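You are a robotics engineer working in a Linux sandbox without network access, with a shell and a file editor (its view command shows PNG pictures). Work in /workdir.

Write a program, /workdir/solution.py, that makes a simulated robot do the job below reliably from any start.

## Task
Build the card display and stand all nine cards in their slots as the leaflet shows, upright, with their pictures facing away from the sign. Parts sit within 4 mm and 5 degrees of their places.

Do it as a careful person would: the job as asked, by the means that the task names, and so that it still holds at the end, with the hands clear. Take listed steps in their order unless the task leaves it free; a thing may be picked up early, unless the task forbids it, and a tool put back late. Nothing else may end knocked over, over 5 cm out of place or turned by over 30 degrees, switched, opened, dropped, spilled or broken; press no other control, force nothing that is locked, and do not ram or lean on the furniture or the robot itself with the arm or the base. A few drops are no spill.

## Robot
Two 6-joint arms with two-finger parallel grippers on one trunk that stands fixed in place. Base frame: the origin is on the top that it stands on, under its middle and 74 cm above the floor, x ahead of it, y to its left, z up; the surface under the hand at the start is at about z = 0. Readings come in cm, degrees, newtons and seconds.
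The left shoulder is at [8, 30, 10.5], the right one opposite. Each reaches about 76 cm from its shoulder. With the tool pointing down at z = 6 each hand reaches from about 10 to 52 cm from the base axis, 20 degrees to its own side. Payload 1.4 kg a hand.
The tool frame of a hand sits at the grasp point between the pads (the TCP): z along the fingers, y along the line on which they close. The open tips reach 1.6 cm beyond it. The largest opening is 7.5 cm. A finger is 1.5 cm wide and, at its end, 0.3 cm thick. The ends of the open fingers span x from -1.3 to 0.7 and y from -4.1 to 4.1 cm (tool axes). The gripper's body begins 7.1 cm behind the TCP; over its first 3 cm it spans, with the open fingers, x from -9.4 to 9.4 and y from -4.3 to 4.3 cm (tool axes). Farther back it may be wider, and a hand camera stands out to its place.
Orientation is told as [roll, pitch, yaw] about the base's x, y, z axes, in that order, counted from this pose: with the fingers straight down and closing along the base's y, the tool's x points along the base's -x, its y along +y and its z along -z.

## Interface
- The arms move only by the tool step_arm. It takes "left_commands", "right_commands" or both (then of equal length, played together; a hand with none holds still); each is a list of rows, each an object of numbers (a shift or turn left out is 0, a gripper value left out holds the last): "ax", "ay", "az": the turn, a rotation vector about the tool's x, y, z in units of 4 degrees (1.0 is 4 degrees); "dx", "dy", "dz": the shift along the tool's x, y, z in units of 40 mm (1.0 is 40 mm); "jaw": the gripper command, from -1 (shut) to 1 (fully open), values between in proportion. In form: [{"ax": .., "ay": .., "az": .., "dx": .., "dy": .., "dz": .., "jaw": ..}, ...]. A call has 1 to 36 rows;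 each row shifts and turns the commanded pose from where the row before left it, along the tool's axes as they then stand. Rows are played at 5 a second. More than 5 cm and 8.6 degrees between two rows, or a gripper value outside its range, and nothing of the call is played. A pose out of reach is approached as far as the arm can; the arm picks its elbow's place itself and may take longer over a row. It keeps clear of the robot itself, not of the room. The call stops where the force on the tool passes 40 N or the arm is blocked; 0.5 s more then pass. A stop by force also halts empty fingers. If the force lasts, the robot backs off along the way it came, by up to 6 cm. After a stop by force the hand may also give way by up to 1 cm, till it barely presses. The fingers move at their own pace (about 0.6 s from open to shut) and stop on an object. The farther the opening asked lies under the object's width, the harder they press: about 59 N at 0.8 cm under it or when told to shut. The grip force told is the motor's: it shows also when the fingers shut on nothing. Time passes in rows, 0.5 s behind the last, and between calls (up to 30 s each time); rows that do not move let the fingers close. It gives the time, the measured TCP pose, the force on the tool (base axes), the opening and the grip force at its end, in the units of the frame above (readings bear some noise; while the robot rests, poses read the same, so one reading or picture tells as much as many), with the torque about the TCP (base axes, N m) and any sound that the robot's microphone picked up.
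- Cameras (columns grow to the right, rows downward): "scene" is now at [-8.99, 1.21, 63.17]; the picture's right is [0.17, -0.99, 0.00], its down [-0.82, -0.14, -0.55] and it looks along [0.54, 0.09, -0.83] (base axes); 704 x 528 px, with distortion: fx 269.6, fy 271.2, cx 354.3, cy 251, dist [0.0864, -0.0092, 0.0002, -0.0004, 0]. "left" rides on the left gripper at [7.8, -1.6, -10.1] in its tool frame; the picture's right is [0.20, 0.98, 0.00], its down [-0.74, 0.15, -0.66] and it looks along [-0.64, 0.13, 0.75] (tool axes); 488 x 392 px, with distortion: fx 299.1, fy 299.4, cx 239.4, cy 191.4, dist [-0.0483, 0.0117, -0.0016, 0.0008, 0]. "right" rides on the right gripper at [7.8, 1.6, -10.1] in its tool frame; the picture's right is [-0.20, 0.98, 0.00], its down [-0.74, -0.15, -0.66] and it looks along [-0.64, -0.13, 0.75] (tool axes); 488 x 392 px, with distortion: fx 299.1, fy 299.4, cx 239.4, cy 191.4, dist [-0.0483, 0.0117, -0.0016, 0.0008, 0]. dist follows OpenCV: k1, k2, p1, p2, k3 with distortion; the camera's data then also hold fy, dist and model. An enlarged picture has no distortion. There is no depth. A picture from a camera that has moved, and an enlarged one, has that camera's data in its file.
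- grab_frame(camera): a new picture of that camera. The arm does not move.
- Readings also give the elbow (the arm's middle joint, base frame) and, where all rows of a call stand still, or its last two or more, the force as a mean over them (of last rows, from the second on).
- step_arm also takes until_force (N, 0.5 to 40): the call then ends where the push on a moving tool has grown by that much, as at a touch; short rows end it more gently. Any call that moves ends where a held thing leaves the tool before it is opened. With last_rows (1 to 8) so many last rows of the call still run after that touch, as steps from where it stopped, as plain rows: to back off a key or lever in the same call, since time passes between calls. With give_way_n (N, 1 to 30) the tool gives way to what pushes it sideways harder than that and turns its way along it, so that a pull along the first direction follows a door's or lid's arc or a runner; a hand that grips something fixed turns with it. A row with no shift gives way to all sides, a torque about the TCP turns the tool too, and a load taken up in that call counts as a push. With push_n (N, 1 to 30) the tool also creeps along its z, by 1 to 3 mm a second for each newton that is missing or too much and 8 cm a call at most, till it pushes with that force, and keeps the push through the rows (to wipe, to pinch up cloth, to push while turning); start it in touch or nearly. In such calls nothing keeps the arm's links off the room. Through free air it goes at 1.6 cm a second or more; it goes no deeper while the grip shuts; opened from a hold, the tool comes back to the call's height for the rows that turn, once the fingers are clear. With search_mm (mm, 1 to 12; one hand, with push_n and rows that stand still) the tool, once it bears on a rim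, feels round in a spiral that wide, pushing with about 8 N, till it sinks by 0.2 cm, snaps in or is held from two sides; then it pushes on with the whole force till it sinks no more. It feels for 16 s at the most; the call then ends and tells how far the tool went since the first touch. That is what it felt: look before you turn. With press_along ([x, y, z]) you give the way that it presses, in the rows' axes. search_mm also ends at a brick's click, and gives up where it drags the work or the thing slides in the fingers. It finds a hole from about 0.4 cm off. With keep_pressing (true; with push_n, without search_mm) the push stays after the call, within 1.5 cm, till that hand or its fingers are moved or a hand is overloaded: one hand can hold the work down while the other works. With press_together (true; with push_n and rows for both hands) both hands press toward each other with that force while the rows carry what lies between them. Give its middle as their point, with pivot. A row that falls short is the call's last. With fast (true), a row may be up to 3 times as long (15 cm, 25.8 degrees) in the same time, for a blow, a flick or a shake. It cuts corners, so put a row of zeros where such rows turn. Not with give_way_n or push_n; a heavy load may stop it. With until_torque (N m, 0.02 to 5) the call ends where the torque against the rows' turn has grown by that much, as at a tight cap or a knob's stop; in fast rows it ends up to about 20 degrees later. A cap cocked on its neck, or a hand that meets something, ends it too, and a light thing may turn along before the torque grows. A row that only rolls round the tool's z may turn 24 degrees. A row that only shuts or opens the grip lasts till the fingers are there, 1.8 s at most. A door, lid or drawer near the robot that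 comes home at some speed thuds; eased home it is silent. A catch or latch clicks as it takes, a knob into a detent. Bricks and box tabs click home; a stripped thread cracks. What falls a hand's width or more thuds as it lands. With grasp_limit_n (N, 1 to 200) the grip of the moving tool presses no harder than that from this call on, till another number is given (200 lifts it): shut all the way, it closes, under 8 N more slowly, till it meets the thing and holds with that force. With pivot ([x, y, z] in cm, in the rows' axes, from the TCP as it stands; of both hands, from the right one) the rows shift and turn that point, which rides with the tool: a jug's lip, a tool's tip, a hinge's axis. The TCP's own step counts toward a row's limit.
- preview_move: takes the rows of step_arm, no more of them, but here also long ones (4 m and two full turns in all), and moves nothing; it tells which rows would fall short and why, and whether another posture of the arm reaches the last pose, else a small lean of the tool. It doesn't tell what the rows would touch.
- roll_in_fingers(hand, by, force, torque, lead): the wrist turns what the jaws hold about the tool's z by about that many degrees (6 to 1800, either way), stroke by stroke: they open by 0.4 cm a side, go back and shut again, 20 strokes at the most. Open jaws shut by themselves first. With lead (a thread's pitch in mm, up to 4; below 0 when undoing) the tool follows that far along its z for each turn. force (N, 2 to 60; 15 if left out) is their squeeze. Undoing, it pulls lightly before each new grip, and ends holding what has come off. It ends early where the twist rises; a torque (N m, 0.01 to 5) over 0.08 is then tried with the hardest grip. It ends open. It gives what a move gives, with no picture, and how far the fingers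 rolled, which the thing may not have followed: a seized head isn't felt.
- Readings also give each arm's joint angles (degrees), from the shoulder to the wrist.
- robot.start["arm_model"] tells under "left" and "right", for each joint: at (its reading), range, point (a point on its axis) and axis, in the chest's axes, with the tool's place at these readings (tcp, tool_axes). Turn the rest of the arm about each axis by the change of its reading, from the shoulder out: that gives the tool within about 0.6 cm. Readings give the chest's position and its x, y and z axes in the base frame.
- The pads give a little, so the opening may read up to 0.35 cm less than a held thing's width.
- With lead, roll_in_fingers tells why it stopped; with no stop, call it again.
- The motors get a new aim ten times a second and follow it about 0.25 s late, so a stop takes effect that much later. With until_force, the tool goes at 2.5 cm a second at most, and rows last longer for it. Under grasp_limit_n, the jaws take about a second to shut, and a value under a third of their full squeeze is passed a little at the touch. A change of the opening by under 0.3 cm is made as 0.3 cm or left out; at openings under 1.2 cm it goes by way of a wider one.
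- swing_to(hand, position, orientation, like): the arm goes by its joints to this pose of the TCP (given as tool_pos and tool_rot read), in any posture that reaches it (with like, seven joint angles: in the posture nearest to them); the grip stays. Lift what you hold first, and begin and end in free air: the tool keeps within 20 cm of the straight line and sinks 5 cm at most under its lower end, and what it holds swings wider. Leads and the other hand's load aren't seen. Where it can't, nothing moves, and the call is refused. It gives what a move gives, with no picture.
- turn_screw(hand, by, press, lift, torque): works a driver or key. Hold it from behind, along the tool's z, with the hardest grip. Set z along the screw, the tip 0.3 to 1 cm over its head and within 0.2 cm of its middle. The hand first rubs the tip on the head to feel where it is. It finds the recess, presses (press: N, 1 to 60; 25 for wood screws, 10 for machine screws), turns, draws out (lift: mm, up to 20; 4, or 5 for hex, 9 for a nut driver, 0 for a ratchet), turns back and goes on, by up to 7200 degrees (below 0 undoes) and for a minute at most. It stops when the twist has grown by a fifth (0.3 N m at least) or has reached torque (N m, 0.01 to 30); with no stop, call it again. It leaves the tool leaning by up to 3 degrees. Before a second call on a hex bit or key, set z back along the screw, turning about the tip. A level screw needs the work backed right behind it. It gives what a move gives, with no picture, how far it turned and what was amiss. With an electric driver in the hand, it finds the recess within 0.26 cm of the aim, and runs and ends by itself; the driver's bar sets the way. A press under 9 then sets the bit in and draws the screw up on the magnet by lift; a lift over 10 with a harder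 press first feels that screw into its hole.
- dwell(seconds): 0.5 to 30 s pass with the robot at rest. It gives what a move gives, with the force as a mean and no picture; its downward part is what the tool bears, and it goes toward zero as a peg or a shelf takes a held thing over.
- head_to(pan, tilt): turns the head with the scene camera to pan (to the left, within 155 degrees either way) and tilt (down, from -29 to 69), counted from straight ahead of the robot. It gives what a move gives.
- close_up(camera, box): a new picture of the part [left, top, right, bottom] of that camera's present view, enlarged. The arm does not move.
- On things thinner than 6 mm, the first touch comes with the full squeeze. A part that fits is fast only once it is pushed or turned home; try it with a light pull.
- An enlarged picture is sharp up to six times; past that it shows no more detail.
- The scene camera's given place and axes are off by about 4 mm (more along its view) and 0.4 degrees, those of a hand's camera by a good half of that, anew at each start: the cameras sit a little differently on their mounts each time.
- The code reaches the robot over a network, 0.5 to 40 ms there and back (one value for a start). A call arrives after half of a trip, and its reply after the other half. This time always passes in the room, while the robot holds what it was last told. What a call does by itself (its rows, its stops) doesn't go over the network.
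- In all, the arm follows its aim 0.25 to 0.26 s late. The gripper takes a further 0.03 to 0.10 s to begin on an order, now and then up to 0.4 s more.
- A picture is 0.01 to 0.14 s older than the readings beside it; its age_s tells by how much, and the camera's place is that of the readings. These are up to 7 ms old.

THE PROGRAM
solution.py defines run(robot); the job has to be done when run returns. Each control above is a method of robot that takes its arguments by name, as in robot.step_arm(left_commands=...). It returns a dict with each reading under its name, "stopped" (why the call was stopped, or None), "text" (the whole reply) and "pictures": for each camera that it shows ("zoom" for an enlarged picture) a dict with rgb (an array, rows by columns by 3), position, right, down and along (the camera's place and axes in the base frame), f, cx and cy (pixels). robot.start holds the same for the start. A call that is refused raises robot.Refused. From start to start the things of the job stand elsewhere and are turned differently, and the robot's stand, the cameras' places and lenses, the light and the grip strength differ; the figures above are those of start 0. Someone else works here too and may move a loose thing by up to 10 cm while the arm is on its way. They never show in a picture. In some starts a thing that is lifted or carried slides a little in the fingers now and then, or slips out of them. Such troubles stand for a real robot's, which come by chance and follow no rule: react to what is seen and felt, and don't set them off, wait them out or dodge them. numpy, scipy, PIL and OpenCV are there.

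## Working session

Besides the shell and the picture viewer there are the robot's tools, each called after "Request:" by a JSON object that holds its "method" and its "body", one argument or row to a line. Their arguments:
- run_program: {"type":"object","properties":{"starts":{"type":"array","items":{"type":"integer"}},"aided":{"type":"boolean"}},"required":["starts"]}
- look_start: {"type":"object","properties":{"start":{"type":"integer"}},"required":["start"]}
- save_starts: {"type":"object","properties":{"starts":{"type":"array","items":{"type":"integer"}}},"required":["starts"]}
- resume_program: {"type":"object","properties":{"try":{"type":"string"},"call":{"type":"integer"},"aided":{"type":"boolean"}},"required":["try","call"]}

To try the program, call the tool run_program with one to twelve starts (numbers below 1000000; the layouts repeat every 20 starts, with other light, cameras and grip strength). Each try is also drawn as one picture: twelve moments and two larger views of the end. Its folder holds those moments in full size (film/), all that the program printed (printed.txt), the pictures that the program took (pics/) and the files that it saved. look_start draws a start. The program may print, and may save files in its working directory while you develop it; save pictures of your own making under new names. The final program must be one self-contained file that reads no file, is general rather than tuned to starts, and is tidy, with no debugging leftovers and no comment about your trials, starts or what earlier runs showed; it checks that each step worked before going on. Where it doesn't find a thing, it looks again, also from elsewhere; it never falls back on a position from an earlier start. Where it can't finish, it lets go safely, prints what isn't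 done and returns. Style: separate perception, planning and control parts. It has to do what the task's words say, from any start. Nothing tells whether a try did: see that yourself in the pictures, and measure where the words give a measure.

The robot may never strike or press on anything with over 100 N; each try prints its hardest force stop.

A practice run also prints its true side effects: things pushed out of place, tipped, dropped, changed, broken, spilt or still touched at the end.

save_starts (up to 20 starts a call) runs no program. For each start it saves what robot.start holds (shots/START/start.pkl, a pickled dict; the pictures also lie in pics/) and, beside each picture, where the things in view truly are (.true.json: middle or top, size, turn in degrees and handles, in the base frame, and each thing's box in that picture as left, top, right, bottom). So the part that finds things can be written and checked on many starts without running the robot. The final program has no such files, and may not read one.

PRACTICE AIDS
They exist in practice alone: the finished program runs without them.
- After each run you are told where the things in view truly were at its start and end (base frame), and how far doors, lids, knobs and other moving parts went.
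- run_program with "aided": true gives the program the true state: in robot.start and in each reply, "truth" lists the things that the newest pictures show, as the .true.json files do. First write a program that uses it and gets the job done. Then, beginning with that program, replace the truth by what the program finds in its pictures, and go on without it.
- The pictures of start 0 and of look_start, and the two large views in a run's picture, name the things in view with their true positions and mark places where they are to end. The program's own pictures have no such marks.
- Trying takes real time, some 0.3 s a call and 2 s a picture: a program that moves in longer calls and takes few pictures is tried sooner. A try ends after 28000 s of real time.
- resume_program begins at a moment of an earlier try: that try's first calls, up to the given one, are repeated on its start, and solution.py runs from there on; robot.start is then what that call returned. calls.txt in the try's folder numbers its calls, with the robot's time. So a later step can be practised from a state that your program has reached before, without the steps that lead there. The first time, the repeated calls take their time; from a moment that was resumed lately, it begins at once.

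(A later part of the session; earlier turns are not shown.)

```bash
cd /workdir; cat src/00_head.py src/10_geometry.py src/20_kit.py src/30_kinematics.py
```

```text
"""Build the card display and stand the nine cards in it.

The program has these parts, in this order:
  geometry    rigid motions
  kit         the shapes of the parts, and the leaflet's plan
  kinematics  the arms and the room that they take
  perception  a filter that fits the shapes to the edges in the hand cameras' pictures,
              and so learns both where the parts are and how the arms' readings err
  planning    grasps, viewpoints and paths that keep clear of everything
  control     joint moves that make up for the joints' friction
  task        the steps of the leaflet, each checked before the next

Lengths are in cm. Joint angles are in degrees, other angles in radians.
"""
import itertools

import cv2
import numpy as np
from scipy import ndimage
from scipy.spatial import ConvexHull
from scipy.spatial.transform import Rotation


# ======================================================================================
# Geometry
# ======================================================================================

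DEG = np.pi / 180
X, Y, Z = np.eye(3)


def unit(v):
    return v / np.maximum(np.linalg.norm(v, axis=-1, keepdims=True), 1e-12)


def pose(position=(0, 0, 0), turn=(0, 0, 0)):
    """The 4x4 pose with this position and rotation vector; either may be a stack."""
    position, turn = np.broadcast_arrays(np.asarray(position, float), np.asarray(turn, float))
    result = np.zeros(position.shape[:-1] + (4, 4))
    rotations = Rotation.from_rotvec(turn.reshape(-1, 3).copy()).as_matrix()
    result[..., :3, :3] = rotations.reshape(turn.shape + (3,))
    result[..., :3, 3] = position
    result[..., 3, 3] = 1
    return result


def from_axes(x, y, z, position):
    columns = np.stack(np.broadcast_arrays(x, y, z, position), -1)
    result = np.zeros(columns.shape[:-2] + (4, 4))
    result[..., :3, :] = columns
    result[..., 3, 3] = 1
    return result


def inverse(p):
    return np.linalg.inv(p)


def transform(p, points):
    """Points (n, 3) moved by a pose or by each of a stack of poses."""
    return points @ np.swapaxes(p[..., :3, :3], -1, -2) + p[..., None, :3, 3]


def turn_of(p):
    return Rotation.from_matrix(p[..., :3, :3]).as_rotvec()


def size_of(p):
    """How far a motion shifts and how far it turns."""
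    return np.linalg.norm(p[..., :3, 3], axis=-1), np.linalg.norm(turn_of(p), axis=-1)


def yaw_of(p):
    return np.arctan2(p[1, 0], p[0, 0])


def shifted(p, shift):
    """The pose moved along the world's axes."""
    return pose(shift) @ p


def adjoint(p):
    """Takes a twist (turn, shift) from the frame of p to the frame that p is given in."""
    result = np.zeros((6, 6))
    result[:3, :3] = result[3:, 3:] = p[:3, :3]
    result[3:, :3] = np.cross(p[:3, 3], p[:3, :3].T).T
    return result


def line(a, b, count):
    return np.linspace(np.asarray(a, float), np.asarray(b, float), count)


# ======================================================================================
# The kit
# ======================================================================================
# Every part's frame is at the middle of its underside, x across the display, y towards its
# back, z up. Pictures and lettering face -y.

COLOURS = {"wood": (215, 175, 120), "cream": (205, 198, 180), "sign": (165, 45, 45), "mat": (70, 110, 70),
           "tray": (200, 195, 185), "paper": (205, 198, 185), "ink": (125, 60, 55),
           "red": (150, 30, 35), "blue": (50, 75, 140), "yellow": (190, 155, 45),
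           "green": (35, 100, 55), "pink": (205, 130, 140), "purple": (80, 45, 110), "orange": (200, 100, 30),
           "teal": (30, 110, 110), "black": (30, 28, 28)}
PAINTS = list(COLOURS)


def frame_points(half):
    """Points along the edges of a box."""
    grid = np.array(list(itertools.product(*(np.linspace(-h, h, 2 + int(h / 0.9)) for h in half))))
    return grid[np.isclose(np.abs(grid), half).sum(1) >= 2]


class Shape:
    """Boxes that hide and obstruct, edges to fit to pictures, coloured spots to search for, and grips."""

    def __init__(self, paint, symmetry=1, weight=0.0, middle=(0, 0, 0)):
        self.paint, self.weight, self.middle = paint, weight, np.array(middle, float)
        self.grips, self.widths, self.rescues, self.long_axis = np.zeros((0, 4, 4)), np.zeros(0), np.zeros(0, bool), X
        self.turns = pose(turn=np.outer(np.arange(symmetry) * 2 * np.pi / symmetry, Z))
        self.boxes, self.halves, self.edges, self.tubes, self.spots = [], [], [], [], []

    def block(self, low, high, frame=np.eye(4)):
        self.boxes.append(frame @ pose(np.add(low, high) / 2))
        self.halves.append(np.subtract(high, low) / 2)

    def holds(self, points, closing, thickness, rescue=False):
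        """Tool poses that pinch the part at these points, leaning every way; rescue grips only pick it up after a fall."""
        leans = np.arange(0, 360, 6)[:, None] * DEG
        first = Z if abs(closing[2]) < 0.5 else Y
        z = np.sin(leans) * np.cross(closing, first) - np.cos(leans) * first
        flips = (1, -1) if len(self.turns) <= 2 else (1,)
        grips = np.concatenate([from_axes(np.cross(flip * closing, z), flip * closing, z, point)
                                for point in np.array(points, float) for flip in flips])
        self.grips = np.concatenate([self.grips, grips])
        self.widths = np.r_[self.widths, np.full(len(grips), thickness)]
        self.rescues = np.r_[self.rescues, np.full(len(grips), rescue)]

    def lies(self, turns, flips):
        """The ways in which the part may lie on a level top, and the half turns that leave its outline as it is."""
        corners = np.concatenate([transform(box, frame_points(half)) for box, half in zip(self.boxes, self.halves)])
        rests = pose(turn=np.array(turns) * DEG) @ pose(-self.middle)
        self.rests = shifted(rests, -np.outer(transform(rests, corners)[..., 2].min(1), Z))
        self.twins = pose(self.middle, np.pi * np.array([0 * X, *flips])) @ pose(-self.middle)

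    def edge(self, a, b, face, other_face, paint=None, hole=False, weight=1.0):
        self.edges.append(np.r_[a, b, face, other_face, PAINTS.index(paint or self.paint), hole, weight])

    def prism(self, outline, depth, paint=None):
        """The edges of an outline, anticlockwise about depth, that is drawn out along depth."""
        outline, depth = np.array(outline, float), np.array(depth, float)
        along = unit(np.roll(outline, -1, 0) - outline)
        axis = unit(depth)
        faces = np.cross(along, axis)
        for k, (a, b) in enumerate(zip(outline, np.roll(outline, -1, 0))):
            for offset, cap in ((0, -axis), (depth, axis)):
                self.edge(a + offset, b + offset, cap, faces[k], paint)
            if np.cross(along[k - 1], along[k]) @ axis > 0.05:
                self.edge(a, a + depth, faces[k - 1], faces[k], paint)

    def cuboid(self, low, high, paint=None):
        (x0, y0, z0), (x1, y1, z1) = low, high
        self.block(low, high)
        self.prism([(x0, y0, z0), (x1, y0, z0), (x1, y1, z0), (x0, y1, z0)], (0, 0, z1 - z0), paint)

    def dish(self, low, high, rim):
        (x0, y0), (x1, y1) = low, high
        self.block((x0, y0, 0), (x1, y1, TRAY_FLOOR))
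        for a, b in (((x0, y0), (x0 + 0.4, y1)), ((x1 - 0.4, y0), (x1, y1)),
                     ((x0, y0), (x1, y0 + 0.4)), ((x0, y1 - 0.4), (x1, y1))):
            self.block((*a, 0), (*b, rim))

    def hole(self, x, y, z, length, width):
        corners = np.array([(-1, -1), (1, -1), (1, 1), (-1, 1)]) * (length / 2, width / 2) + (x, y)
        for a, b in zip(corners, np.roll(corners, -1, 0)):
            self.edge((*a, z), (*b, z), Z, np.cross(Z, unit(np.r_[b - a, 0])), hole=True)

    def drawing(self, outline, face, paint):
        """An outline on a face, with this paint on its left as it is seen."""
        for a, b in zip(outline, np.roll(outline, -1, 0)):
            self.edge(0.96 * a + 0.04 * b, 0.04 * a + 0.96 * b, face, np.cross(unit(b - a), face), paint, hole=2)

    def cylinder(self, x, y, bottom, top, radius, rim=True):
        self.block((x - radius * 0.85, y - radius * 0.85, bottom), (x + radius * 0.85, y + radius * 0.85, top))
        self.tubes.append((x, y, bottom, top, radius, radius))
        if rim:
            self.ring(x, y, top, radius, Z)

    def ring(self, x, y, z, radius, face, hole=False, corners=12):
        angles = np.linspace(0, 2 * np.pi, corners + 1)
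        spokes = np.c_[np.cos(angles), np.sin(angles), 0 * angles] * radius / np.cos(np.pi / corners)
        for a, b in zip(spokes, spokes[1:]):
            self.edge(a + (x, y, z), b + (x, y, z), face, unit(a + b) * (-1 if hole else 1), hole=hole, weight=0.7)

    def patch(self, a, b, count, paint=None, weight=1.0):
        """Spots that have this paint or, with a weight below zero, any other."""
        self.spots += [np.r_[p, PAINTS.index(paint or self.paint), weight] for p in line(a, b, count)]

    def surround(self, x, y, z, weight):
        corners = [(-x, -y, z), (x, -y, z), (x, y, z), (-x, y, z), (-x, -y, z)]
        for a, b in zip(corners, corners[1:]):
            self.patch(a, b, 6, weight=-weight)

    def done(self):
        self.boxes, self.halves = np.array(self.boxes), np.array(self.halves)
        self.skin = np.concatenate([transform(box, frame_points(half)) for box, half in zip(self.boxes, self.halves)])
        self.skin = self.skin[np.unique(np.floor(self.skin / 1.3), axis=0, return_index=True)[1]]
        self.edges = np.array(self.edges).reshape(-1, 15)
        self.spots = np.array(self.spots).reshape(-1, 5)
        return self


BASE_TOP, SLOT_FLOOR, SLOT_X, SLOT_Y = 2.0, 0.6, 12.0, -1.72
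SOCKET_X, SOCKET_Y, SOCKET_TOP, SOCKET_FLOOR = 8.5, 7.6, 5.0, 2.2
STEP_RUN, STEP_TOPS, TAB_HEIGHT, TAB_TIP = 4.5, (3.4, 6.4, 9.4), 1.4, 0.6
SHELF_HEIGHT, CARD_PITCH, CARD_DEPTH = 1.6, 7.3, 1.2
POST_LENGTH, POST_TIP, SIGN_DEPTH = 20.0, 1.0, 2.5
CARD_WIDTH, CARD_THICKNESS, CARD_HEIGHT = 6.4, 0.24, 8.5
TRAY_FLOOR = 0.5


def base_shape():
    shape = Shape("wood")
    shape.cuboid((-14, -10, 0), (14, 10, BASE_TOP))
    for side in (-1, 1):
        shape.hole(side * SLOT_X, SLOT_Y, BASE_TOP, 0.96, 13.56)
        shape.cylinder(side * SOCKET_X, SOCKET_Y, BASE_TOP, SOCKET_TOP, 1.2)
        shape.ring(side * SOCKET_X, SOCKET_Y, SOCKET_TOP, 0.78, Z, hole=True)
    for y in (-9, -3, 3, 9):
        shape.patch((-13, y, BASE_TOP), (13, y, BASE_TOP), 8)
    shape.surround(16.5, 12.5, BASE_TOP, 0.8)
    return shape.done()


def side_shape():
    shape = Shape("wood", 1, 0.55, (0, 1.4, 3.9))
    outline = [(6.55, 0), (6.75, 0.2), (6.75, STEP_TOPS[2])]
    for step in (2, 1, 0):
        y, z = (step - 1) * STEP_RUN, STEP_TOPS[step]
        shape.block((-0.45, y - STEP_RUN / 2, 0), (0.45, y + STEP_RUN / 2, z))
        shape.block((-0.45, y - 0.7, z), (0.45, y + 0.7, z + TAB_HEIGHT))
        shape.block((-0.25, y - 0.45, z + TAB_HEIGHT), (0.25, y + 0.45, z + TAB_HEIGHT + TAB_TIP))
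        outline += [(y + 0.7, z), (y + 0.7, z + TAB_HEIGHT), (y - 0.7, z + TAB_HEIGHT), (y - 0.7, z),
                    (y - STEP_RUN / 2, z), (y - STEP_RUN / 2, STEP_TOPS[step - 1] if step else 0.2)]
        shape.patch((0, y - 1.5, z), (0, y + 1.5, z), 3)
    shape.prism([(-0.45, y, z) for y, z in outline + [(-6.55, 0)]], (0.9, 0, 0))
    lengths = np.array([edge[3:6] - edge[:3] for edge in shape.edges])
    under_tip = np.array([np.isclose(edge[2], np.add(STEP_TOPS, TAB_HEIGHT)).any() for edge in shape.edges])
    for edge, faint in zip(shape.edges, under_tip & (lengths[:, 2] == 0)):
        edge[14] = 0.0 if faint else 1.0
    shape.holds([(0, y, z) for y, z in ((-5.5, 2.6), (-3.5, 2.6), (-1, 5.3), (1, 5.3), (3.5, 5), (5.5, 5), (3.5, 8.3),
                                        (5.5, 8.3), (0, 1.2), (5.5, 1.2))], X, 0.9)
    shape.holds([(x, 4.5, z) for x in (-1.3, 1.3) for z in (8.7, 9.1)], Y, 4.5, rescue=True)
    shape.holds([(x, y, 1.7) for x in (-1.3, 1.3) for y in (-6.3, -6.0)], Z, 3.4, rescue=True)
    shape.lies([90 * Y, -90 * Y], [])
    return shape.done()


def shelf_shape():
    shape = Shape("cream", 2, 0.9, (0, 0, 0.8))
    shape.cuboid((-13.5, -1.8, 0), (13.5, 1.8, SHELF_HEIGHT))
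    for x in (-SLOT_X, SLOT_X):
        shape.hole(x, 0, SHELF_HEIGHT, 1.05, 1.55)
    for x in (-CARD_PITCH, 0, CARD_PITCH):
        shape.hole(x, 0, SHELF_HEIGHT, 6.6, 0.55)
    for y in (-1.2, 1.2):
        shape.patch((-13, y, SHELF_HEIGHT), (13, y, SHELF_HEIGHT), 12)
    shape.holds(list(itertools.product((-12.5, -10, -7, -3.5, 0), [0], (0.8, 1.5, 1.95, 2.25))), Y, 3.6)
    shape.holds(list(itertools.product((-12.5, -10, -7, -3.5, 0), [0], (0.1, -0.35, -0.65))), Y, 3.6, rescue=True)
    shape.holds(list(itertools.product((-12.5, -10, -7, -3.5, 0), (-1.2, 1.2), [0.8])), Z, SHELF_HEIGHT, rescue=True)
    shape.lies([0 * X, 90 * X], [X])
    return shape.done()


def post_shape():
    shape = Shape("wood", 24, 0.14, (0, 0, 10))
    shape.cylinder(0, 0, 0, POST_LENGTH - POST_TIP, 0.6, rim=False)
    shape.block((-0.4, -0.4, POST_LENGTH - POST_TIP), (0.4, 0.4, POST_LENGTH))
    shape.tubes.append((0, 0, POST_LENGTH - POST_TIP, POST_LENGTH, 0.6, 0.3))
    shape.ring(0, 0, POST_LENGTH, 0.3, Z)
    shape.ring(0, 0, 0.03, 0.56, -Z)
    shape.patch((0, 0, 4), (0, 0, 19), 8)
    shape.holds([(0, 0, z) for z in (3, 6, 9, 12, 15, 17.5)], Y, 1.2)
    shape.holds([(x, 0, z) for x in (-1.2, -0.9, 0.9, 1.2) for z in (3, 7, 13, 17)], Y, 1.2, rescue=True)
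    shape.lies([90 * X], [X])
    shape.long_axis = Z
    return shape.done()


def sign_shape():
    shape = Shape("sign", 1, 1.2, (0, 0, 2.25))
    shape.cuboid((-10.5, -1.1, 0), (10.5, 1.1, 4.5))
    for x in (-SOCKET_X, SOCKET_X):
        shape.ring(x, 0, 0, 0.72, -Z, hole=True, corners=6)
    for y in (-0.6, 0.6):
        shape.patch((-10, y, 4.5), (10, y, 4.5), 12)
    shape.holds(list(itertools.product((-9, -6, -3, 0, 3, 6, 9), [0], (2.2, 3.7))), Y, 2.2)
    shape.holds(list(itertools.product((-9, -6, -3, 0, 3, 6, 9), [0], [0.8])), Y, 2.2, rescue=True)
    shape.holds(list(itertools.product((-9, -6, -3, 0, 3, 6, 9), (-1.2, 1.2), [2.25])), Z, 4.5, rescue=True)
    shape.lies([0 * X, 90 * X], [X])
    return shape.done()


def card_shape(paint):
    shape = Shape(paint, 1, 0.09, (0, 0, CARD_HEIGHT / 2))
    x, y = CARD_WIDTH / 2, CARD_THICKNESS / 2
    shape.cuboid((-x, -y, 0), (x, y, CARD_HEIGHT))
    shape.drawing(np.array([(-2.32, -y, 2.6), (-2.32, -y, 7.6), (2.32, -y, 7.6), (2.32, -y, 2.6)]), -Y, paint)
    shape.patch((-2.8, 0, 8.1), (2.8, 0, 8.1), 5)
    for side in (-2.8, 2.8):
        shape.patch((side, 0, 5), (side, 0, 7), 2)
    shape.holds(list(itertools.product((-2.4, -1.2, 0, 1.2, 2.4), [0], (7.3, 8.3)))
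                + list(itertools.product((-2.4, 2.4), [0], (1, 3.5, 5.7))), Y, CARD_THICKNESS)
    shape.lies([90 * X], [X, Y, Z])
    return shape.done()


# Where the white tray's holders are.
CARD_HOLDERS = [(0, y) for y in (-5.4, 0, 5.4, 10.8)] + [(-8.82, y) for y in (-8.1, -2.7, 2.7, 8.1, 13.5)]
PACKED_CARDS = ["pink", "red", "teal", "yellow", "green", "purple", "blue", "orange", "black"]
SIDE_HOLDERS = [(6.6, -3.5), (10.6, -3.5)]
POST_HOLDERS = [(6.14, 14.3), (10.36, 9.71)]
CARD_HOLDER_FLOOR, HOLDER_TOP, POST_HOLDER_TOP = 0.7, 1.85, 3.25

# Where the parts lie on the green tray.
SHELF_PLACES, SIGN_PLACE = (-6.6, 0, 6.6), -12.6

# The leaflet: the rows from the front, each from the left as seen from the front.
LEAFLET = [["red", "blue", "yellow"], ["green", "pink", "purple"], ["orange", "teal", "black"]]


def white_tray_shape():
    shape = Shape("tray")
    shape.dish((-13.4, -12.8), (13.6, 18.1), 1.5)
    for x, y in CARD_HOLDERS:
        shape.cuboid((x - 3.7, y - 0.78, TRAY_FLOOR), (x + 3.7, y + 0.78, HOLDER_TOP), "wood")
    for x, y in SIDE_HOLDERS:
        shape.block((x - 1.1, y - 5.0, TRAY_FLOOR), (x + 1.1, y + 5.0, HOLDER_TOP))
    for x, y in POST_HOLDERS:
        shape.block((x - 1.1, y - 1.1, TRAY_FLOOR), (x + 1.1, y + 1.1, POST_HOLDER_TOP))
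    return shape.done()


def green_tray_shape():
    shape = Shape("mat")
    shape.dish((-15.4, -16.1), (15.4, 10.6), 1.2)
    for y in (-15, -9.9, -3.3, 3.3, 9.4):
        shape.patch((-14, y, TRAY_FLOOR), (14, y, TRAY_FLOOR), 8)
    return shape.done()


def leaflet_shape():
    """The leaflet is only in the way; it is known by the red signs and wooden bases drawn on it."""
    shape = Shape("paper")
    lean = pose(turn=-30 * DEG * X)
    shape.block((-21, 0, 0), (21, 0.1, 29.7), lean)
    shape.block((-21, 1, 0), (21, 20, 0.2))
    shape.block((-6, 10, 0), (6, 17, 14))
    shape.prism(transform(lean, np.array([(-21, 0, 0), (-21, 0, 29.7), (21, 0, 29.7), (21, 0, 0)])), 0.1 * lean[:3, 1])
    for paint, x, z, half in (("ink", -14.4, 9.1, 2.2), ("ink", 5.7, 10.15, 2.2), ("ink", 15.2, 8.7, 3.0),
                              ("wood", -15.3, 18.4, 3.0), ("wood", 5, 3.7, 2.5), ("wood", 15.2, 3.5, 3.5)):
        for rise, weight in ((0, 1.0), (3.0 if z > 5 else -2.6, -0.8)):
            shape.patch(*transform(lean, np.array([(x - half, 0, z + rise), (x + half, 0, z + rise)])), 4, paint, weight)
    for paint, outline in (("ink", [(-17.1, 8.75), (-11.8, 8.35), (-11.7, 9.55), (-17.0, 9.95)]),
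                           ("ink", [(2.85, 9.75), (8.5, 9.3), (8.6, 10.65), (2.9, 11.1)]),
                           ("wood", [(10.65, 3.2), (19.7, 3.2), (19.7, 9.45), (10.65, 9.45)])):
        shape.drawing(transform(lean, np.array([(x, 0, z) for x, z in outline])), -lean[:3, 1], paint)
    return shape.done()


# How far a part may be off, in degrees about and cm along its axes, and still find its way in.
LEEWAY = {"side": (2.0, 2.0, 1.6, 0.2, 0.2, 0.35), "shelf": (3.0, 1.4, 1.2, 0.25, 0.25, 0.35),
          "post": (1.8, 1.8, 90, 0.2, 0.2, 0.35), "sign": (2.5, 1.6, 1.6, 0.25, 0.25, 0.35),
          "card": (3.0, 3.0, 2.5, 0.1, 0.14, 0.35)}


class Place:
    """Where a part belongs on the base, how deep it goes in, and at which points it meets which other places' parts."""

    def __init__(self, name, kind, position, depth, ends, supports=(None, None)):
        self.name, self.kind, self.local, self.depth = name, kind, pose(position), depth
        self.tolerances = np.multiply(LEEWAY[kind.split()[-1]], [DEG, DEG, DEG, 1, 1, 1])
        self.ends, self.supports = np.array([np.negative(ends), ends], float), supports
        self.part = None
        self.grab = {"shelf": 0.9, "sign": 0.9}.get(kind, 0.4)      # a part that has sunk this far has found its way


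def leaflet_steps():
    """The places of the leaflet's steps, in its order."""
    sides = [Place(f"{name} side", "side", (sign * SLOT_X, SLOT_Y, SLOT_FLOOR), BASE_TOP - SLOT_FLOOR, 6.5 * Y)
             for name, sign in (("left", -1), ("right", 1))]
    shelves = [Place(f"{name} shelf", "shelf", (0, SLOT_Y + (row - 1) * STEP_RUN, SLOT_FLOOR + STEP_TOPS[row]),
                     TAB_HEIGHT + TAB_TIP, SLOT_X * X, sides) for row, name in enumerate(("front", "middle", "back"))]
    posts = [Place(f"{name} post", "post", (sign * SOCKET_X, SOCKET_Y, SOCKET_FLOOR), SOCKET_TOP - SOCKET_FLOOR, 0 * X)
             for name, sign in (("left", -1), ("right", 1))]
    header = [Place("sign", "sign", (0, SOCKET_Y, SOCKET_FLOOR + POST_LENGTH - SIGN_DEPTH), SIGN_DEPTH, SOCKET_X * X, posts)]
    rows = [[Place(f"{paint} card", f"{paint} card", shelf.local[:3, 3] + ((column - 1) * CARD_PITCH, 0, SHELF_HEIGHT - CARD_DEPTH),
                   CARD_DEPTH, CARD_WIDTH / 2 * X, (shelf, shelf)) for column, paint in enumerate(paints)]
            for shelf, paints in zip(shelves, LEAFLET)]
    return [sides] + [[shelf] for shelf in shelves] + [posts, header] + rows

# ======================================================================================
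# Kinematics
# ======================================================================================

TOOL_DOWN = np.diag([-1.0, 1.0, -1.0])
MOVING_JOINTS = [0, 1, 3, 4, 5, 6]
SQUARE = np.array([0.0, 0.0, 90.0, 0.0, 90.0, 0.0])   # upper arm upright, tool level
OPEN = 7.5


def read_pose(position, angles):
    result = pose(position)
    result[:3, :3] = Rotation.from_euler("xyz", angles, degrees=True).as_matrix() @ TOOL_DOWN
    return result


def pose_angles(p):
    return Rotation.from_matrix(p[:3, :3] @ TOOL_DOWN).as_euler("xyz", degrees=True)


class Chain:
    """An arm's links and joints. All methods take stacks."""

    def __init__(self, start, hand):
        model, chest = start["arm_model"][hand], np.array(start["chest position"])
        at = np.array(model["at"])[MOVING_JOINTS]
        self.low, self.high = np.array(model["range"])[MOVING_JOINTS].T
        self.low, self.high = self.low + 0.6, self.high - 0.6
        moved, points, axes = np.eye(4), [], []
        for point, axis, change in zip(np.array(model["point"])[MOVING_JOINTS] + chest,
                                       unit(np.array(model["axis"])[MOVING_JOINTS]), SQUARE - at):
            points.append(transform(moved, point[None])[0])
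            axes.append(moved[:3, :3] @ axis)
            moved = moved @ pose(point) @ pose(turn=axis * change * DEG) @ pose(-point)
        tcp = transform(moved, (model["tcp"] + chest)[None])[0]
        wrist = np.array([points[4][0], points[4][1], points[5][2]])
        self.signs = np.sign([axes[0][2], axes[1][1], axes[2][1], axes[3][1], axes[4][2], axes[5][0]])
        self.foot = np.array([points[0][0], points[0][1], points[1][2]])
        self.shoulder = points[1][0] - points[0][0]
        self.upper_arm = points[2][2] - points[1][2]
        ahead, _, up = points[3] - points[2]
        self.forearm, self.forearm_rise = np.hypot(ahead, up), np.arctan2(up, ahead)
        self.low[2] = self.forearm_rise / DEG + 4
        self.wrist_link = wrist[0] - points[3][0]
        self.tool_ahead, self.tool_below = tcp[0] - wrist[0], wrist[2] - tcp[2]

    def links(self, joints):
        """Frames of the shoulder, elbow, wrist and tool, and the joints' points and axes."""
        a = np.moveaxis((np.asarray(joints, float) - SQUARE) * self.signs * DEG, -1, 0)[..., None]
        out, side = np.cos(a[0]) * X + np.sin(a[0]) * Y, np.cos(a[0]) * Y - np.sin(a[0]) * X
        pitches = np.cumsum(a[1:4], 0)
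        ahead, up = np.cos(pitches) * out - np.sin(pitches) * Z, np.sin(pitches) * out + np.cos(pitches) * Z
        shoulder = self.foot + self.shoulder * out
        elbow = shoulder + self.upper_arm * up[0]
        pitch = elbow + self.forearm * (np.cos(self.forearm_rise) * ahead[1] + np.sin(self.forearm_rise) * up[1])
        wrist = pitch + self.wrist_link * ahead[2]
        z = np.cos(a[4]) * ahead[2] + np.sin(a[4]) * side
        x = -np.cos(a[5]) * up[2] - np.sin(a[5]) * np.cross(z, up[2])
        frames = [from_axes(ahead[k], side, up[k], origin) for k, origin in enumerate((shoulder, elbow, pitch))]
        frames.append(from_axes(x, np.cross(z, x), z, wrist + self.tool_ahead * z + self.tool_below * x))
        points = np.stack(np.broadcast_arrays(self.foot, shoulder, elbow, pitch, wrist, wrist), -2)
        axes = np.stack(np.broadcast_arrays(Z, side, side, side, up[2], z), -2) * self.signs[:, None]
        return frames, points, axes

    def tool(self, joints):
        return self.links(joints)[0][-1]

    def solve(self, tool):
        """Joint angles for a tool pose, elbow up; stretched where it is out of reach."""
        x, z = tool[..., :3, 0], tool[..., :3, 2]
        wrist = tool[..., :3, 3] - self.tool_ahead * z - self.tool_below * x - self.foot
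        out = unit(wrist * [1, 1, 0])
        side = np.cross(Z, out)
        sideways = np.sum(z * side, -1)
        ahead = unit(z - sideways[..., None] * side)
        up = np.cross(ahead, side)
        pitch = np.arctan2(-ahead[..., 2], np.sum(ahead * out, -1))
        roll = np.arctan2(-np.sum(x * np.cross(z, up), -1), -np.sum(x * up, -1))
        reach = wrist - self.wrist_link * ahead
        r, h = np.sum(reach * out, -1) - self.shoulder, reach[..., 2]
        cosine = (r * r + h * h - self.upper_arm ** 2 - self.forearm ** 2) / (2 * self.upper_arm * self.forearm)
        bend = np.arccos(np.clip(cosine, -1, 1))
        lean = np.arctan2(r, h) - np.arctan2(self.forearm * np.sin(bend), self.upper_arm + self.forearm * np.cos(bend))
        elbow = bend + self.forearm_rise - np.pi / 2
        angles = [np.arctan2(out[..., 1], out[..., 0]), lean, elbow, pitch - lean - elbow,
                  np.arcsin(np.clip(sideways, -1, 1)), roll]
        return np.stack(angles, -1) / DEG * self.signs + SQUARE

    def rates(self, joints):
        """The tool's (turn, shift) in the world for one degree of each joint."""
        frames, points, axes = self.links(joints)
        shifts = np.cross(axes, frames[-1][..., None, :3, 3] - points)
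        return np.swapaxes(np.concatenate([axes, shifts], -1), -1, -2) * DEG


def balls(a, b, count, radius):
    return np.c_[line(a, b, count), np.full(count, radius)]


FINGER_TIP, FINGER_ROOT = 1.6, -6.6
FINGER_OUTLINE = [(FINGER_TIP, 0.7, -0.7), (0.0, 0.8, -1.8), (-2.0, 0.9, -3.5), (-4.0, 1.0, -5.6),
                  (-5.4, 1.1, -7.8), (FINGER_ROOT, 1.2, -9.4)]       # z, and x of both edges


def finger_thickness(z):
    return np.interp(z, [FINGER_ROOT, FINGER_TIP], [2.4, 0.3])


def finger_balls(opening):
    rows = []
    heights, fronts, backs = np.array(FINGER_OUTLINE[::-1]).T
    for z in (1.4, 0.7, 0.0, -0.9, -1.9, -3.0, -4.3, -5.8):
        radius = finger_thickness(z) / 2 + 0.05
        front, back = np.interp(z, heights, fronts) - radius, np.interp(z, heights, backs) + radius
        for y in (-opening / 2 - radius, opening / 2 + radius):
            rows.append(balls((front, y, z), (back, y, z), 2 + int((front - back) / 1.9), radius))
    for y in (-opening / 2 - 0.9, opening / 2 + 0.9):
        rows.append(balls((-8.8, y, -7.4), (-7.0, y, -7.6), 2, 1.1))
    return np.vstack(rows)


def link_balls(camera_side):
    """Balls that cover the upper arm, the forearm, the wrist and the gripper's body."""
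    camera = (8.8, 1.9 * camera_side, -11.2)
    gripper = [balls((0.2, y, -8.1), (-8.5, y, -8.1), 6, 1.2) for y in (-3.2, 0, 3.2)]
    gripper += [balls((-4.4, 0, -11.5), (-4.4, 0, -18), 3, 3.3), balls((-8.3, 0, -10.6), (-8.3, 0, -10.6), 1, 2.0),
                balls((0, 0.5 * camera_side, -12.5), camera, 5, 0.8), balls(camera, camera, 1, 1.8)]
    return [balls((0, 0, 5), (0, 0, 26.4), 6, 4.2),
            np.vstack([balls((0, 0, 0), (1, 0, 4), 2, 5.0), balls((6, 0, 6), (24.5, 0, 6), 6, 3.9)]),
            np.vstack([balls((0, 0, 0), (2, 0, 3), 2, 4.3), balls((7, 0, 5.5), (7, 0, 7.5), 2, 4.2)]),
            np.vstack(gripper)]
```

```bash
cd /workdir; sed -n 1,400p src/40_perception.py
```

```text
# ======================================================================================
# Perception
# ======================================================================================

def spread(tilt, yaw, across, up):
    """Standard deviations of a pose: degrees about x and y, and z; cm along x and y, and z."""
    return np.array([tilt * DEG, tilt * DEG, yaw * DEG, across, across, up])


class Frame:
    """A pose relative to a parent, with six unknowns in the filter."""

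    def __init__(self, world, name, parent, local, shape=None):
        self.name, self.parent, self.local, self.shape = name, parent, local, shape
        self.known = True
        self.depth = 0.0        # how deep a part stands in what holds it
        self.width = 0.0        # how thick it is where it was last gripped
        self.homes = []         # poses, each with its depth, into which it may fall back from the fingers
        self.unknowns = slice(6 * len(world.frames), 6 * len(world.frames) + 6)
        world.frames.append(self)

    def pose(self):
        return self.parent.pose() @ self.local if self.parent else self.local

    def twists(self):
        """The world twist that each unknown gives to this frame."""
        return adjoint(self.pose())

    def nudge(self, change):
        self.local = self.local @ pose(change[3:], change[:3])

    def lineage(self):
        return [self] + (self.parent.lineage() if self.parent else [])


class Joints(Frame):
    """Six errors of an arm's joint readings. Several of these add up in one arm."""

    def __init__(self, world, name, parent, arm):
        super().__init__(world, name, parent, np.zeros(6))
        self.arm = arm

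    def pose(self):
        return self.arm.true_tool(self.arm.joints)

    def twists(self):
        _, points, axes = self.arm.chain.links(self.arm.joints)
        return adjoint(self.arm.stand()) @ np.vstack([axes.T, np.cross(points, axes).T]) * DEG

    def nudge(self, change):
        self.local = self.local + change


class ArmModel:
    """Where an arm truly is, given its readings.

    These err by an angle in each joint and by a shift, such that they are about right at the start.
    The mount's position holds that shift, and its turn how far the arm leans on its foot.
    """

    def __init__(self, world, start, hand):
        self.world, self.hand, self.chain = world, hand, Chain(start, hand)
        self.read, self.opening = read_pose(start[hand + "_tool_pos"], start[hand + "_tool_rot"]), OPEN
        self.given_camera = inverse(self.read) @ camera_pose(start["pictures"][hand])
        self.lens, self.balance = Lens(start["pictures"][hand]), np.ones(3)
        self.links = link_balls(np.sign(self.given_camera[1, 3]))
        self.mount = world.add(hand + " mount", None, pose(self.chain.foot), spread(0.6, 0.01, 3.0, 2.0))
        self.zeros = Joints(world, hand + " zeros", self.mount, self)
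        self.tool = Joints(world, hand + " play", self.zeros, self)
        world.doubt(self.zeros, np.array([0.3, 0.5, 0.5, 3.5, 2.0, 3.0]))
        world.narrow(adjoint(inverse(self.read))[3:] @ world.twists(self.tool) / 0.2)
        world.doubt(self.tool, JOINT_PLAY)
        self.camera = world.add(hand + " camera", self.tool, self.given_camera, spread(0.2, 0.2, 0.17, 0.3))

    def posture(self, read):
        """The true joint angles at which the tool's pose reads so."""
        return self.chain.solve(shifted(read, self.mount.local[:3, 3] - self.chain.foot)) + self.zeros.local + self.tool.local

    def reading(self, joints):
        return shifted(self.chain.tool(joints - self.zeros.local - self.tool.local), self.chain.foot - self.mount.local[:3, 3])

    @property
    def joints(self):
        return self.posture(self.read)

    def stand(self):
        result = self.mount.local.copy()
        result[:3, 3] = self.chain.foot - result[:3, :3] @ self.chain.foot
        return result

    def true_tool(self, joints):
        return self.stand() @ self.chain.tool(joints)

    def solve(self, tool):
        return self.chain.solve(inverse(self.stand()) @ tool)

    def slack(self, joints):
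        """Degrees left to the nearest limit. The joints have limits, and so have their readings."""
        both = np.stack([joints, self.chain.solve(self.reading(joints))])
        low, high = np.array([TRUE_LOW, self.chain.low]), np.array([TRUE_HIGH, self.chain.high])
        both = np.moveaxis(both, 0, -2)
        left = np.minimum(both - low, high - both)
        bends = both[..., 2] * DEG - self.chain.forearm_rise
        left[..., 2] = np.minimum(left[..., 2], 65 * (np.cos(LEAST_BENDS) - np.cos(bends)))
        return left.min((-2, -1))

    def held(self):
        return next((frame for frame in self.world.frames if frame.shape and frame.parent is self.tool), None)

    def load(self):
        """Points on what the arm carries, in its tool's frame."""
        part = self.held()
        return transform(part.local, part.shape.skin) if part else None

    def moved_to(self, read):
        """The part of the error that changes with posture is forgotten as the arm moves on."""
        way = np.abs(self.posture(read) - self.joints).max()
        self.read = read
        if way > 0.15:
            keep = 0.97 * np.exp(-way / 30)
            self.tool.local = self.tool.local * keep
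            self.world.fade(self.tool, keep, JOINT_PLAY)

    def balls(self, joints, opening):
        """Balls (x, y, z, radius) in the world that cover the arm; the fingers' come last."""
        frames = self.chain.links(joints)[0]
        parts = self.links + [finger_balls(opening)]
        centres = np.concatenate([transform(self.stand() @ frame, part[:, :3])
                                  for frame, part in zip(frames + frames[-1:], parts)], -2)
        return centres, np.concatenate(parts)[:, 3]

    def finger_planes(self):
        """The fingers and the plate behind them as convex solids in the tool frame."""
        solids = []
        for side in (-1, 1):
            corners = [(x, side * (self.opening / 2 + out), z) for z, *edges in FINGER_OUTLINE[::5]
                       for x in edges for out in (0, finger_thickness(z))]
            solids.append(np.unique(ConvexHull(corners).equations.round(6), axis=0))
        plate = [(x, y, z) for x in (-9.6, 1.5) for y in (-7, 7) for z in (-10, -6.4)]
        return solids + [np.unique(ConvexHull(plate).equations.round(6), axis=0)]


# The arms turn only over the table in front, keep their elbows about over their feet, and are never quite stretched.
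LEAST_BENDS = np.array([12.7, 16.5]) * DEG      # of the elbow, truly and as read; near there slack is a matter of reach
TRUE_LOW, TRUE_HIGH = np.array([-40, -32, 26.5, -89.5, 1, -119]), np.array([105, 118, 175, 89.5, 179, 119])
JOINT_PLAY = np.array([0.06, 0.08, 0.1, 0.12, 0.12, 0.15])
MOST_FRAMES = 32


class World:
    """All frames, and one covariance over their unknowns."""

    def __init__(self, start):
        self.frames = []
        self.covariance = np.zeros((6 * MOST_FRAMES, 6 * MOST_FRAMES))
        self.arms = {hand: ArmModel(self, start, hand) for hand in ("left", "right")}

    def add(self, name, parent, local, deviations, shape=None):
        frame = Frame(self, name, parent, local, shape)
        self.doubt(frame, deviations)
        return frame

    def things(self):
        return [frame for frame in self.frames if frame.shape and all(member.known for member in frame.lineage())]

    def tools(self):
        return [arm.tool for arm in self.arms.values()]

    def roots(self):
        """The things that stand on the table or are held."""
        return [thing for thing in self.things() if not (thing.parent and thing.parent.shape)]

    def family(self, root):
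        return [frame for frame in self.frames if frame.shape and frame.known | (frame is root) and root in frame.lineage()]

    def doubt(self, frame, deviations):
        """Forget what was learnt about a frame."""
        self.fade(frame, 0.0, deviations)

    def fade(self, frame, keep, deviations):
        self.covariance[frame.unknowns] *= keep
        self.covariance[:, frame.unknowns] *= keep
        self.loosen(frame, deviations * np.sqrt(1 - keep * keep))

    def loosen(self, frame, deviations, about=np.eye(4)):
        """Allow for a motion that was not seen, along and about the axes of a pose within the frame."""
        modes = adjoint(about) * deviations
        self.covariance[frame.unknowns, frame.unknowns] += modes @ modes.T

    def narrow(self, rows):
        """Take it as known that these errors are about zero, to within one."""
        cross = self.covariance @ rows.T
        self.covariance -= cross @ np.linalg.solve(np.eye(len(rows)) + rows @ cross, cross.T)

    def attach(self, frame, parent, local, deviations):
        frame.parent, frame.local = parent, local
        self.doubt(frame, deviations)

    def detach(self, frame):
        """From now on a frame no longer moves with its parent."""
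        change = np.eye(len(self.covariance))
        change[frame.unknowns] = adjoint(inverse(frame.pose())) @ self.twists(frame)
        frame.parent, frame.local, self.covariance = None, frame.pose(), change @ self.covariance @ change.T

    def relabel(self, frame, turn):
        """Give a symmetric thing's frame another of its equal poses."""
        frame.local, change = frame.local @ turn, adjoint(inverse(turn))
        self.covariance[frame.unknowns] = change @ self.covariance[frame.unknowns]
        self.covariance[:, frame.unknowns] = self.covariance[:, frame.unknowns] @ change.T

    def twists(self, frame):
        result = np.zeros((6, len(self.covariance)))
        for member in frame.lineage():
            result[:, member.unknowns] = member.twists()
        return result

    def errors(self, frame, reference, where, tolerances):
        """Rows that turn the unknowns into a frame's error relative to another, at a pose and in tolerances."""
        return adjoint(inverse(where)) @ (self.twists(frame) - self.twists(reference)) / tolerances[:, None]

    def doubt_of(self, errors):
        """The standard deviation of these errors in the worst direction."""
        return np.sqrt(np.linalg.eigvalsh(errors @ self.covariance @ errors.T)[-1])

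    def shaky(self, thing):
        """Whether it is so open how a thing leans in what holds it that it is best fitted by itself."""
        first = thing.unknowns.start
        return thing not in self.roots() and self.covariance[first, first] > (1.5 * DEG) ** 2

    def snapshot(self):
        return [frame.local for frame in self.frames], self.covariance.copy()

    def restore(self, snapshot, change=None):
        for frame, local in zip(self.frames, snapshot[0]):
            frame.local = local
            if change is not None:
                frame.nudge(change[frame.unknowns])
        self.covariance = snapshot[1].copy()

    def boxes(self, things):
        """The things' boxes, as world poses and half sizes."""
        return (np.concatenate([thing.pose() @ thing.shape.boxes for thing in things] + [np.zeros((0, 4, 4))]),
                np.concatenate([thing.shape.halves for thing in things] + [np.zeros((0, 3))]))


def camera_pose(picture):
    result = from_axes(*(np.array(picture[key], float) for key in ("right", "down", "along", "position")))
    return pose(result[:3, 3], turn_of(result))


class Lens:
    def __init__(self, picture):
        self.focal = np.array([picture["f"], picture.get("fy", picture["f"])])
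        self.centre = np.array([picture["cx"], picture["cy"]])
        self.distortion = np.array(picture.get("dist", np.zeros(5)))
        self.size = np.array(picture["rgb"].shape[1::-1])

    def project(self, points):
        """Pixels of points in the camera's frame; far outside for those behind it."""
        depth = points[..., 2:]
        flat = np.where(depth > 1, points[..., :2] / np.maximum(depth, 1), 9.0)
        k1, k2, p1, p2, _ = self.distortion
        x, y = flat[..., 0], flat[..., 1]
        r2 = np.minimum(x * x + y * y, 2.0)
        gain = 1 + r2 * (k1 + r2 * k2)
        bent = np.stack([x * gain + 2 * p1 * x * y + p2 * (r2 + 2 * x * x),
                         y * gain + 2 * p2 * x * y + p1 * (r2 + 2 * y * y)], -1)
        return self.centre + self.focal * bent

    def inside(self, pixels, border=3):
        return np.all((pixels > border) & (pixels < self.size - 1 - border), -1)


def chroma(rgb):
    """Colour apart from brightness."""
    rgb = np.asarray(rgb, np.float32) + 8
    total = rgb.sum(-1)
    return np.stack([(rgb[..., 0] - rgb[..., 1]) / total, (rgb[..., 1] - rgb[..., 2]) / total], -1)


def likeness(rgb, paints):
    """From 0 to 1: how much these colours look like the paints with these numbers."""
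    wanted = np.array(list(COLOURS.values()), np.float32)[paints]
    reference = chroma(wanted)
    tolerance = 0.035 + 0.22 * np.linalg.norm(reference, axis=-1)
    off = np.linalg.norm(chroma(rgb) - reference, axis=-1) / tolerance
    brighter = np.log((rgb.sum(-1) + 24) / (wanted.sum(-1) + 24))
    return np.exp(-0.5 * (off ** 2 + (np.maximum(np.abs(brighter + 0.1) - 0.5, 0) / 0.25) ** 2))


SHARPEST, MOST_ZOOM = 0.033, 6.0       # the shapes are not exact enough for fewer cm to a pixel


class Sight(Lens):
    """What a hand camera would show of these points, enlarged as far as they allow."""

    def __init__(self, arm, points=None):
        lens, self.camera, self.box = arm.lens, arm.camera, None
        self.focal, self.centre, self.distortion, self.size = lens.focal, lens.centre, lens.distortion, lens.size
        if points is None:
            return
        seen = transform(inverse(arm.camera.pose()), points)
        pixels = np.clip(lens.project(seen), 0, lens.size - 1)
        zoom = min((lens.size / (np.ptp(pixels, axis=0) * 1.15 + 16)).min(), MOST_ZOOM,
                   seen[:, 2].mean() / lens.focal[0] / SHARPEST)
        if zoom > 1.2:
            half = lens.size / zoom / 2
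            middle = np.clip((pixels.min(0) + pixels.max(0)) / 2, half, lens.size - half)
            self.box = [int(edge) for edge in np.r_[middle - half, middle + half]]
            self.focal, self.centre = lens.focal * zoom, (lens.centre - self.box[:2]) * zoom


class View(Lens):
    """One picture of a hand camera."""

    def __init__(self, world, arm, picture):
        super().__init__(picture)
        self.camera = arm.camera
        self.rgb = cv2.GaussianBlur(picture["rgb"].astype(np.float32), (0, 0), 0.7) * np.float32(arm.balance)
        pixels = np.stack(np.meshgrid(*(np.arange(4, size + 8, 8) for size in self.size), indexing="ij"), -1)
        rays = np.c_[(pixels.reshape(-1, 2) - self.centre) / self.focal, np.ones(pixels.size // 2)]
        self.rays, self.cells = rays, pixels.shape[:2]
        self.blocked = hidden_by_arms(world, self.camera, transform(self.camera.pose(), 40 * rays)).reshape(self.cells)

    def covered_by(self, world, things):
        camera, (poses, halves) = self.camera.pose(), world.boxes(things)
        far = transform(camera, 200 * self.rays)
        return hidden_by_boxes(camera[:3, 3], far, poses, halves + 0.3).any(1).reshape(self.cells)

    def shows(self, pixels, covered=False):
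        cells = (np.clip(pixels, 0, self.size - 1) / 8).astype(int)
        return self.inside(pixels) & ~(self.blocked | covered)[cells[..., 0], cells[..., 1]]

    def colours(self, pixels):
        if not pixels.size:
            return np.zeros(pixels.shape[:-1] + (3,), np.float32)
        pixels = np.clip(pixels, -9, 2000).astype(np.float32)
        return cv2.remap(self.rgb, pixels[..., 0], pixels[..., 1], cv2.INTER_LINEAR, borderMode=cv2.BORDER_REPLICATE)


def hidden_by_boxes(eye, points, poses, halves):
    """For each point and box: does the box lie between the eye and the point?"""
    to_box = inverse(poses)
    origin, way = transform(to_box, eye[None]), (points - eye) @ np.swapaxes(to_box[:, :3, :3], 1, 2)
    way = np.where(np.abs(way) < 1e-9, 1e-9, way)
    a, b = (-halves[:, None] - origin) / way, (halves[:, None] - origin) / way
    near, far = np.minimum(a, b).max(-1), np.maximum(a, b).min(-1)
    return ((near < far) & (near < 1) & (far > 0)).T


def hidden_by_planes(eye, points, planes, margin):
    height, rate = planes[:, :3] @ eye + planes[:, 3] - margin, (points - eye) @ planes[:, :3].T
    crossing = -height / np.where(np.abs(rate) < 1e-9, 1e-9, rate)
    near, far = np.where(rate < 0, crossing, 0).max(1), np.where(rate >= 0, crossing, 1).min(1)
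    return near < np.minimum(far, 1)


def hidden_by_balls(eye, points, centres, radii):
    way = points - eye
    length = np.linalg.norm(way, axis=1, keepdims=True)
    along = np.clip(way / length @ (centres - eye).T, 0, length)
    across = np.sum((centres - eye) ** 2, 1) - 2 * along * (way / length @ (centres - eye).T) + along ** 2
    return (across < radii ** 2).any(1)


def hidden_by_arms(world, camera, points):
    eye, hidden = camera.pose()[:3, 3], np.zeros(len(points), bool)
    for arm in world.arms.values():
        to_tool = inverse(arm.tool.pose())
        for planes in arm.finger_planes()[:3 if camera is arm.camera else 2]:
            hidden |= hidden_by_planes(transform(to_tool, eye[None])[0], transform(to_tool, points), planes, 0.2)
        centres, radii = arm.balls(arm.joints, arm.opening)
        count = 6 + 8 + 4 if camera is arm.camera else sum(map(len, arm.links))
        hidden |= hidden_by_balls(eye, points, centres[:count], radii[:count] + 0.2)
    return hidden


def outline_edges(shape, eye):
    """The edges of a shape, and the outlines of its round pieces as seen from the eye."""
    edges = [shape.edges]
    for x, y, bottom, top, radius, top_radius in shape.tubes:
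        towards = (eye - (x, y, 0)) * (1, 1, 0)
        share = min(radius / np.linalg.norm(towards), 0.9)
        for side in (-1, 1):
            out = share * unit(towards) + side * np.sqrt(1 - share ** 2) * np.cross(Z, unit(towards))
            a, b = (x, y, bottom) + radius * out, (x, y, top) + top_radius * out
            edges.append(np.r_[a, b, unit(out + 0.05 * unit(towards)), unit(out - 0.05 * unit(towards)),
                               PAINTS.index(shape.paint), -1, 1][None])
    return np.vstack(edges)


PIXEL_ERROR, SHAPE_ERROR = 0.35, 0.03


class Samples:
    """Points on the edges that a view should show, each with a direction across its edge.

    That direction points into the part along an outline, and to the brighter face along a
    crease or the rim of a hole (signed). Pixels, rates and weights are filled in by place().
```

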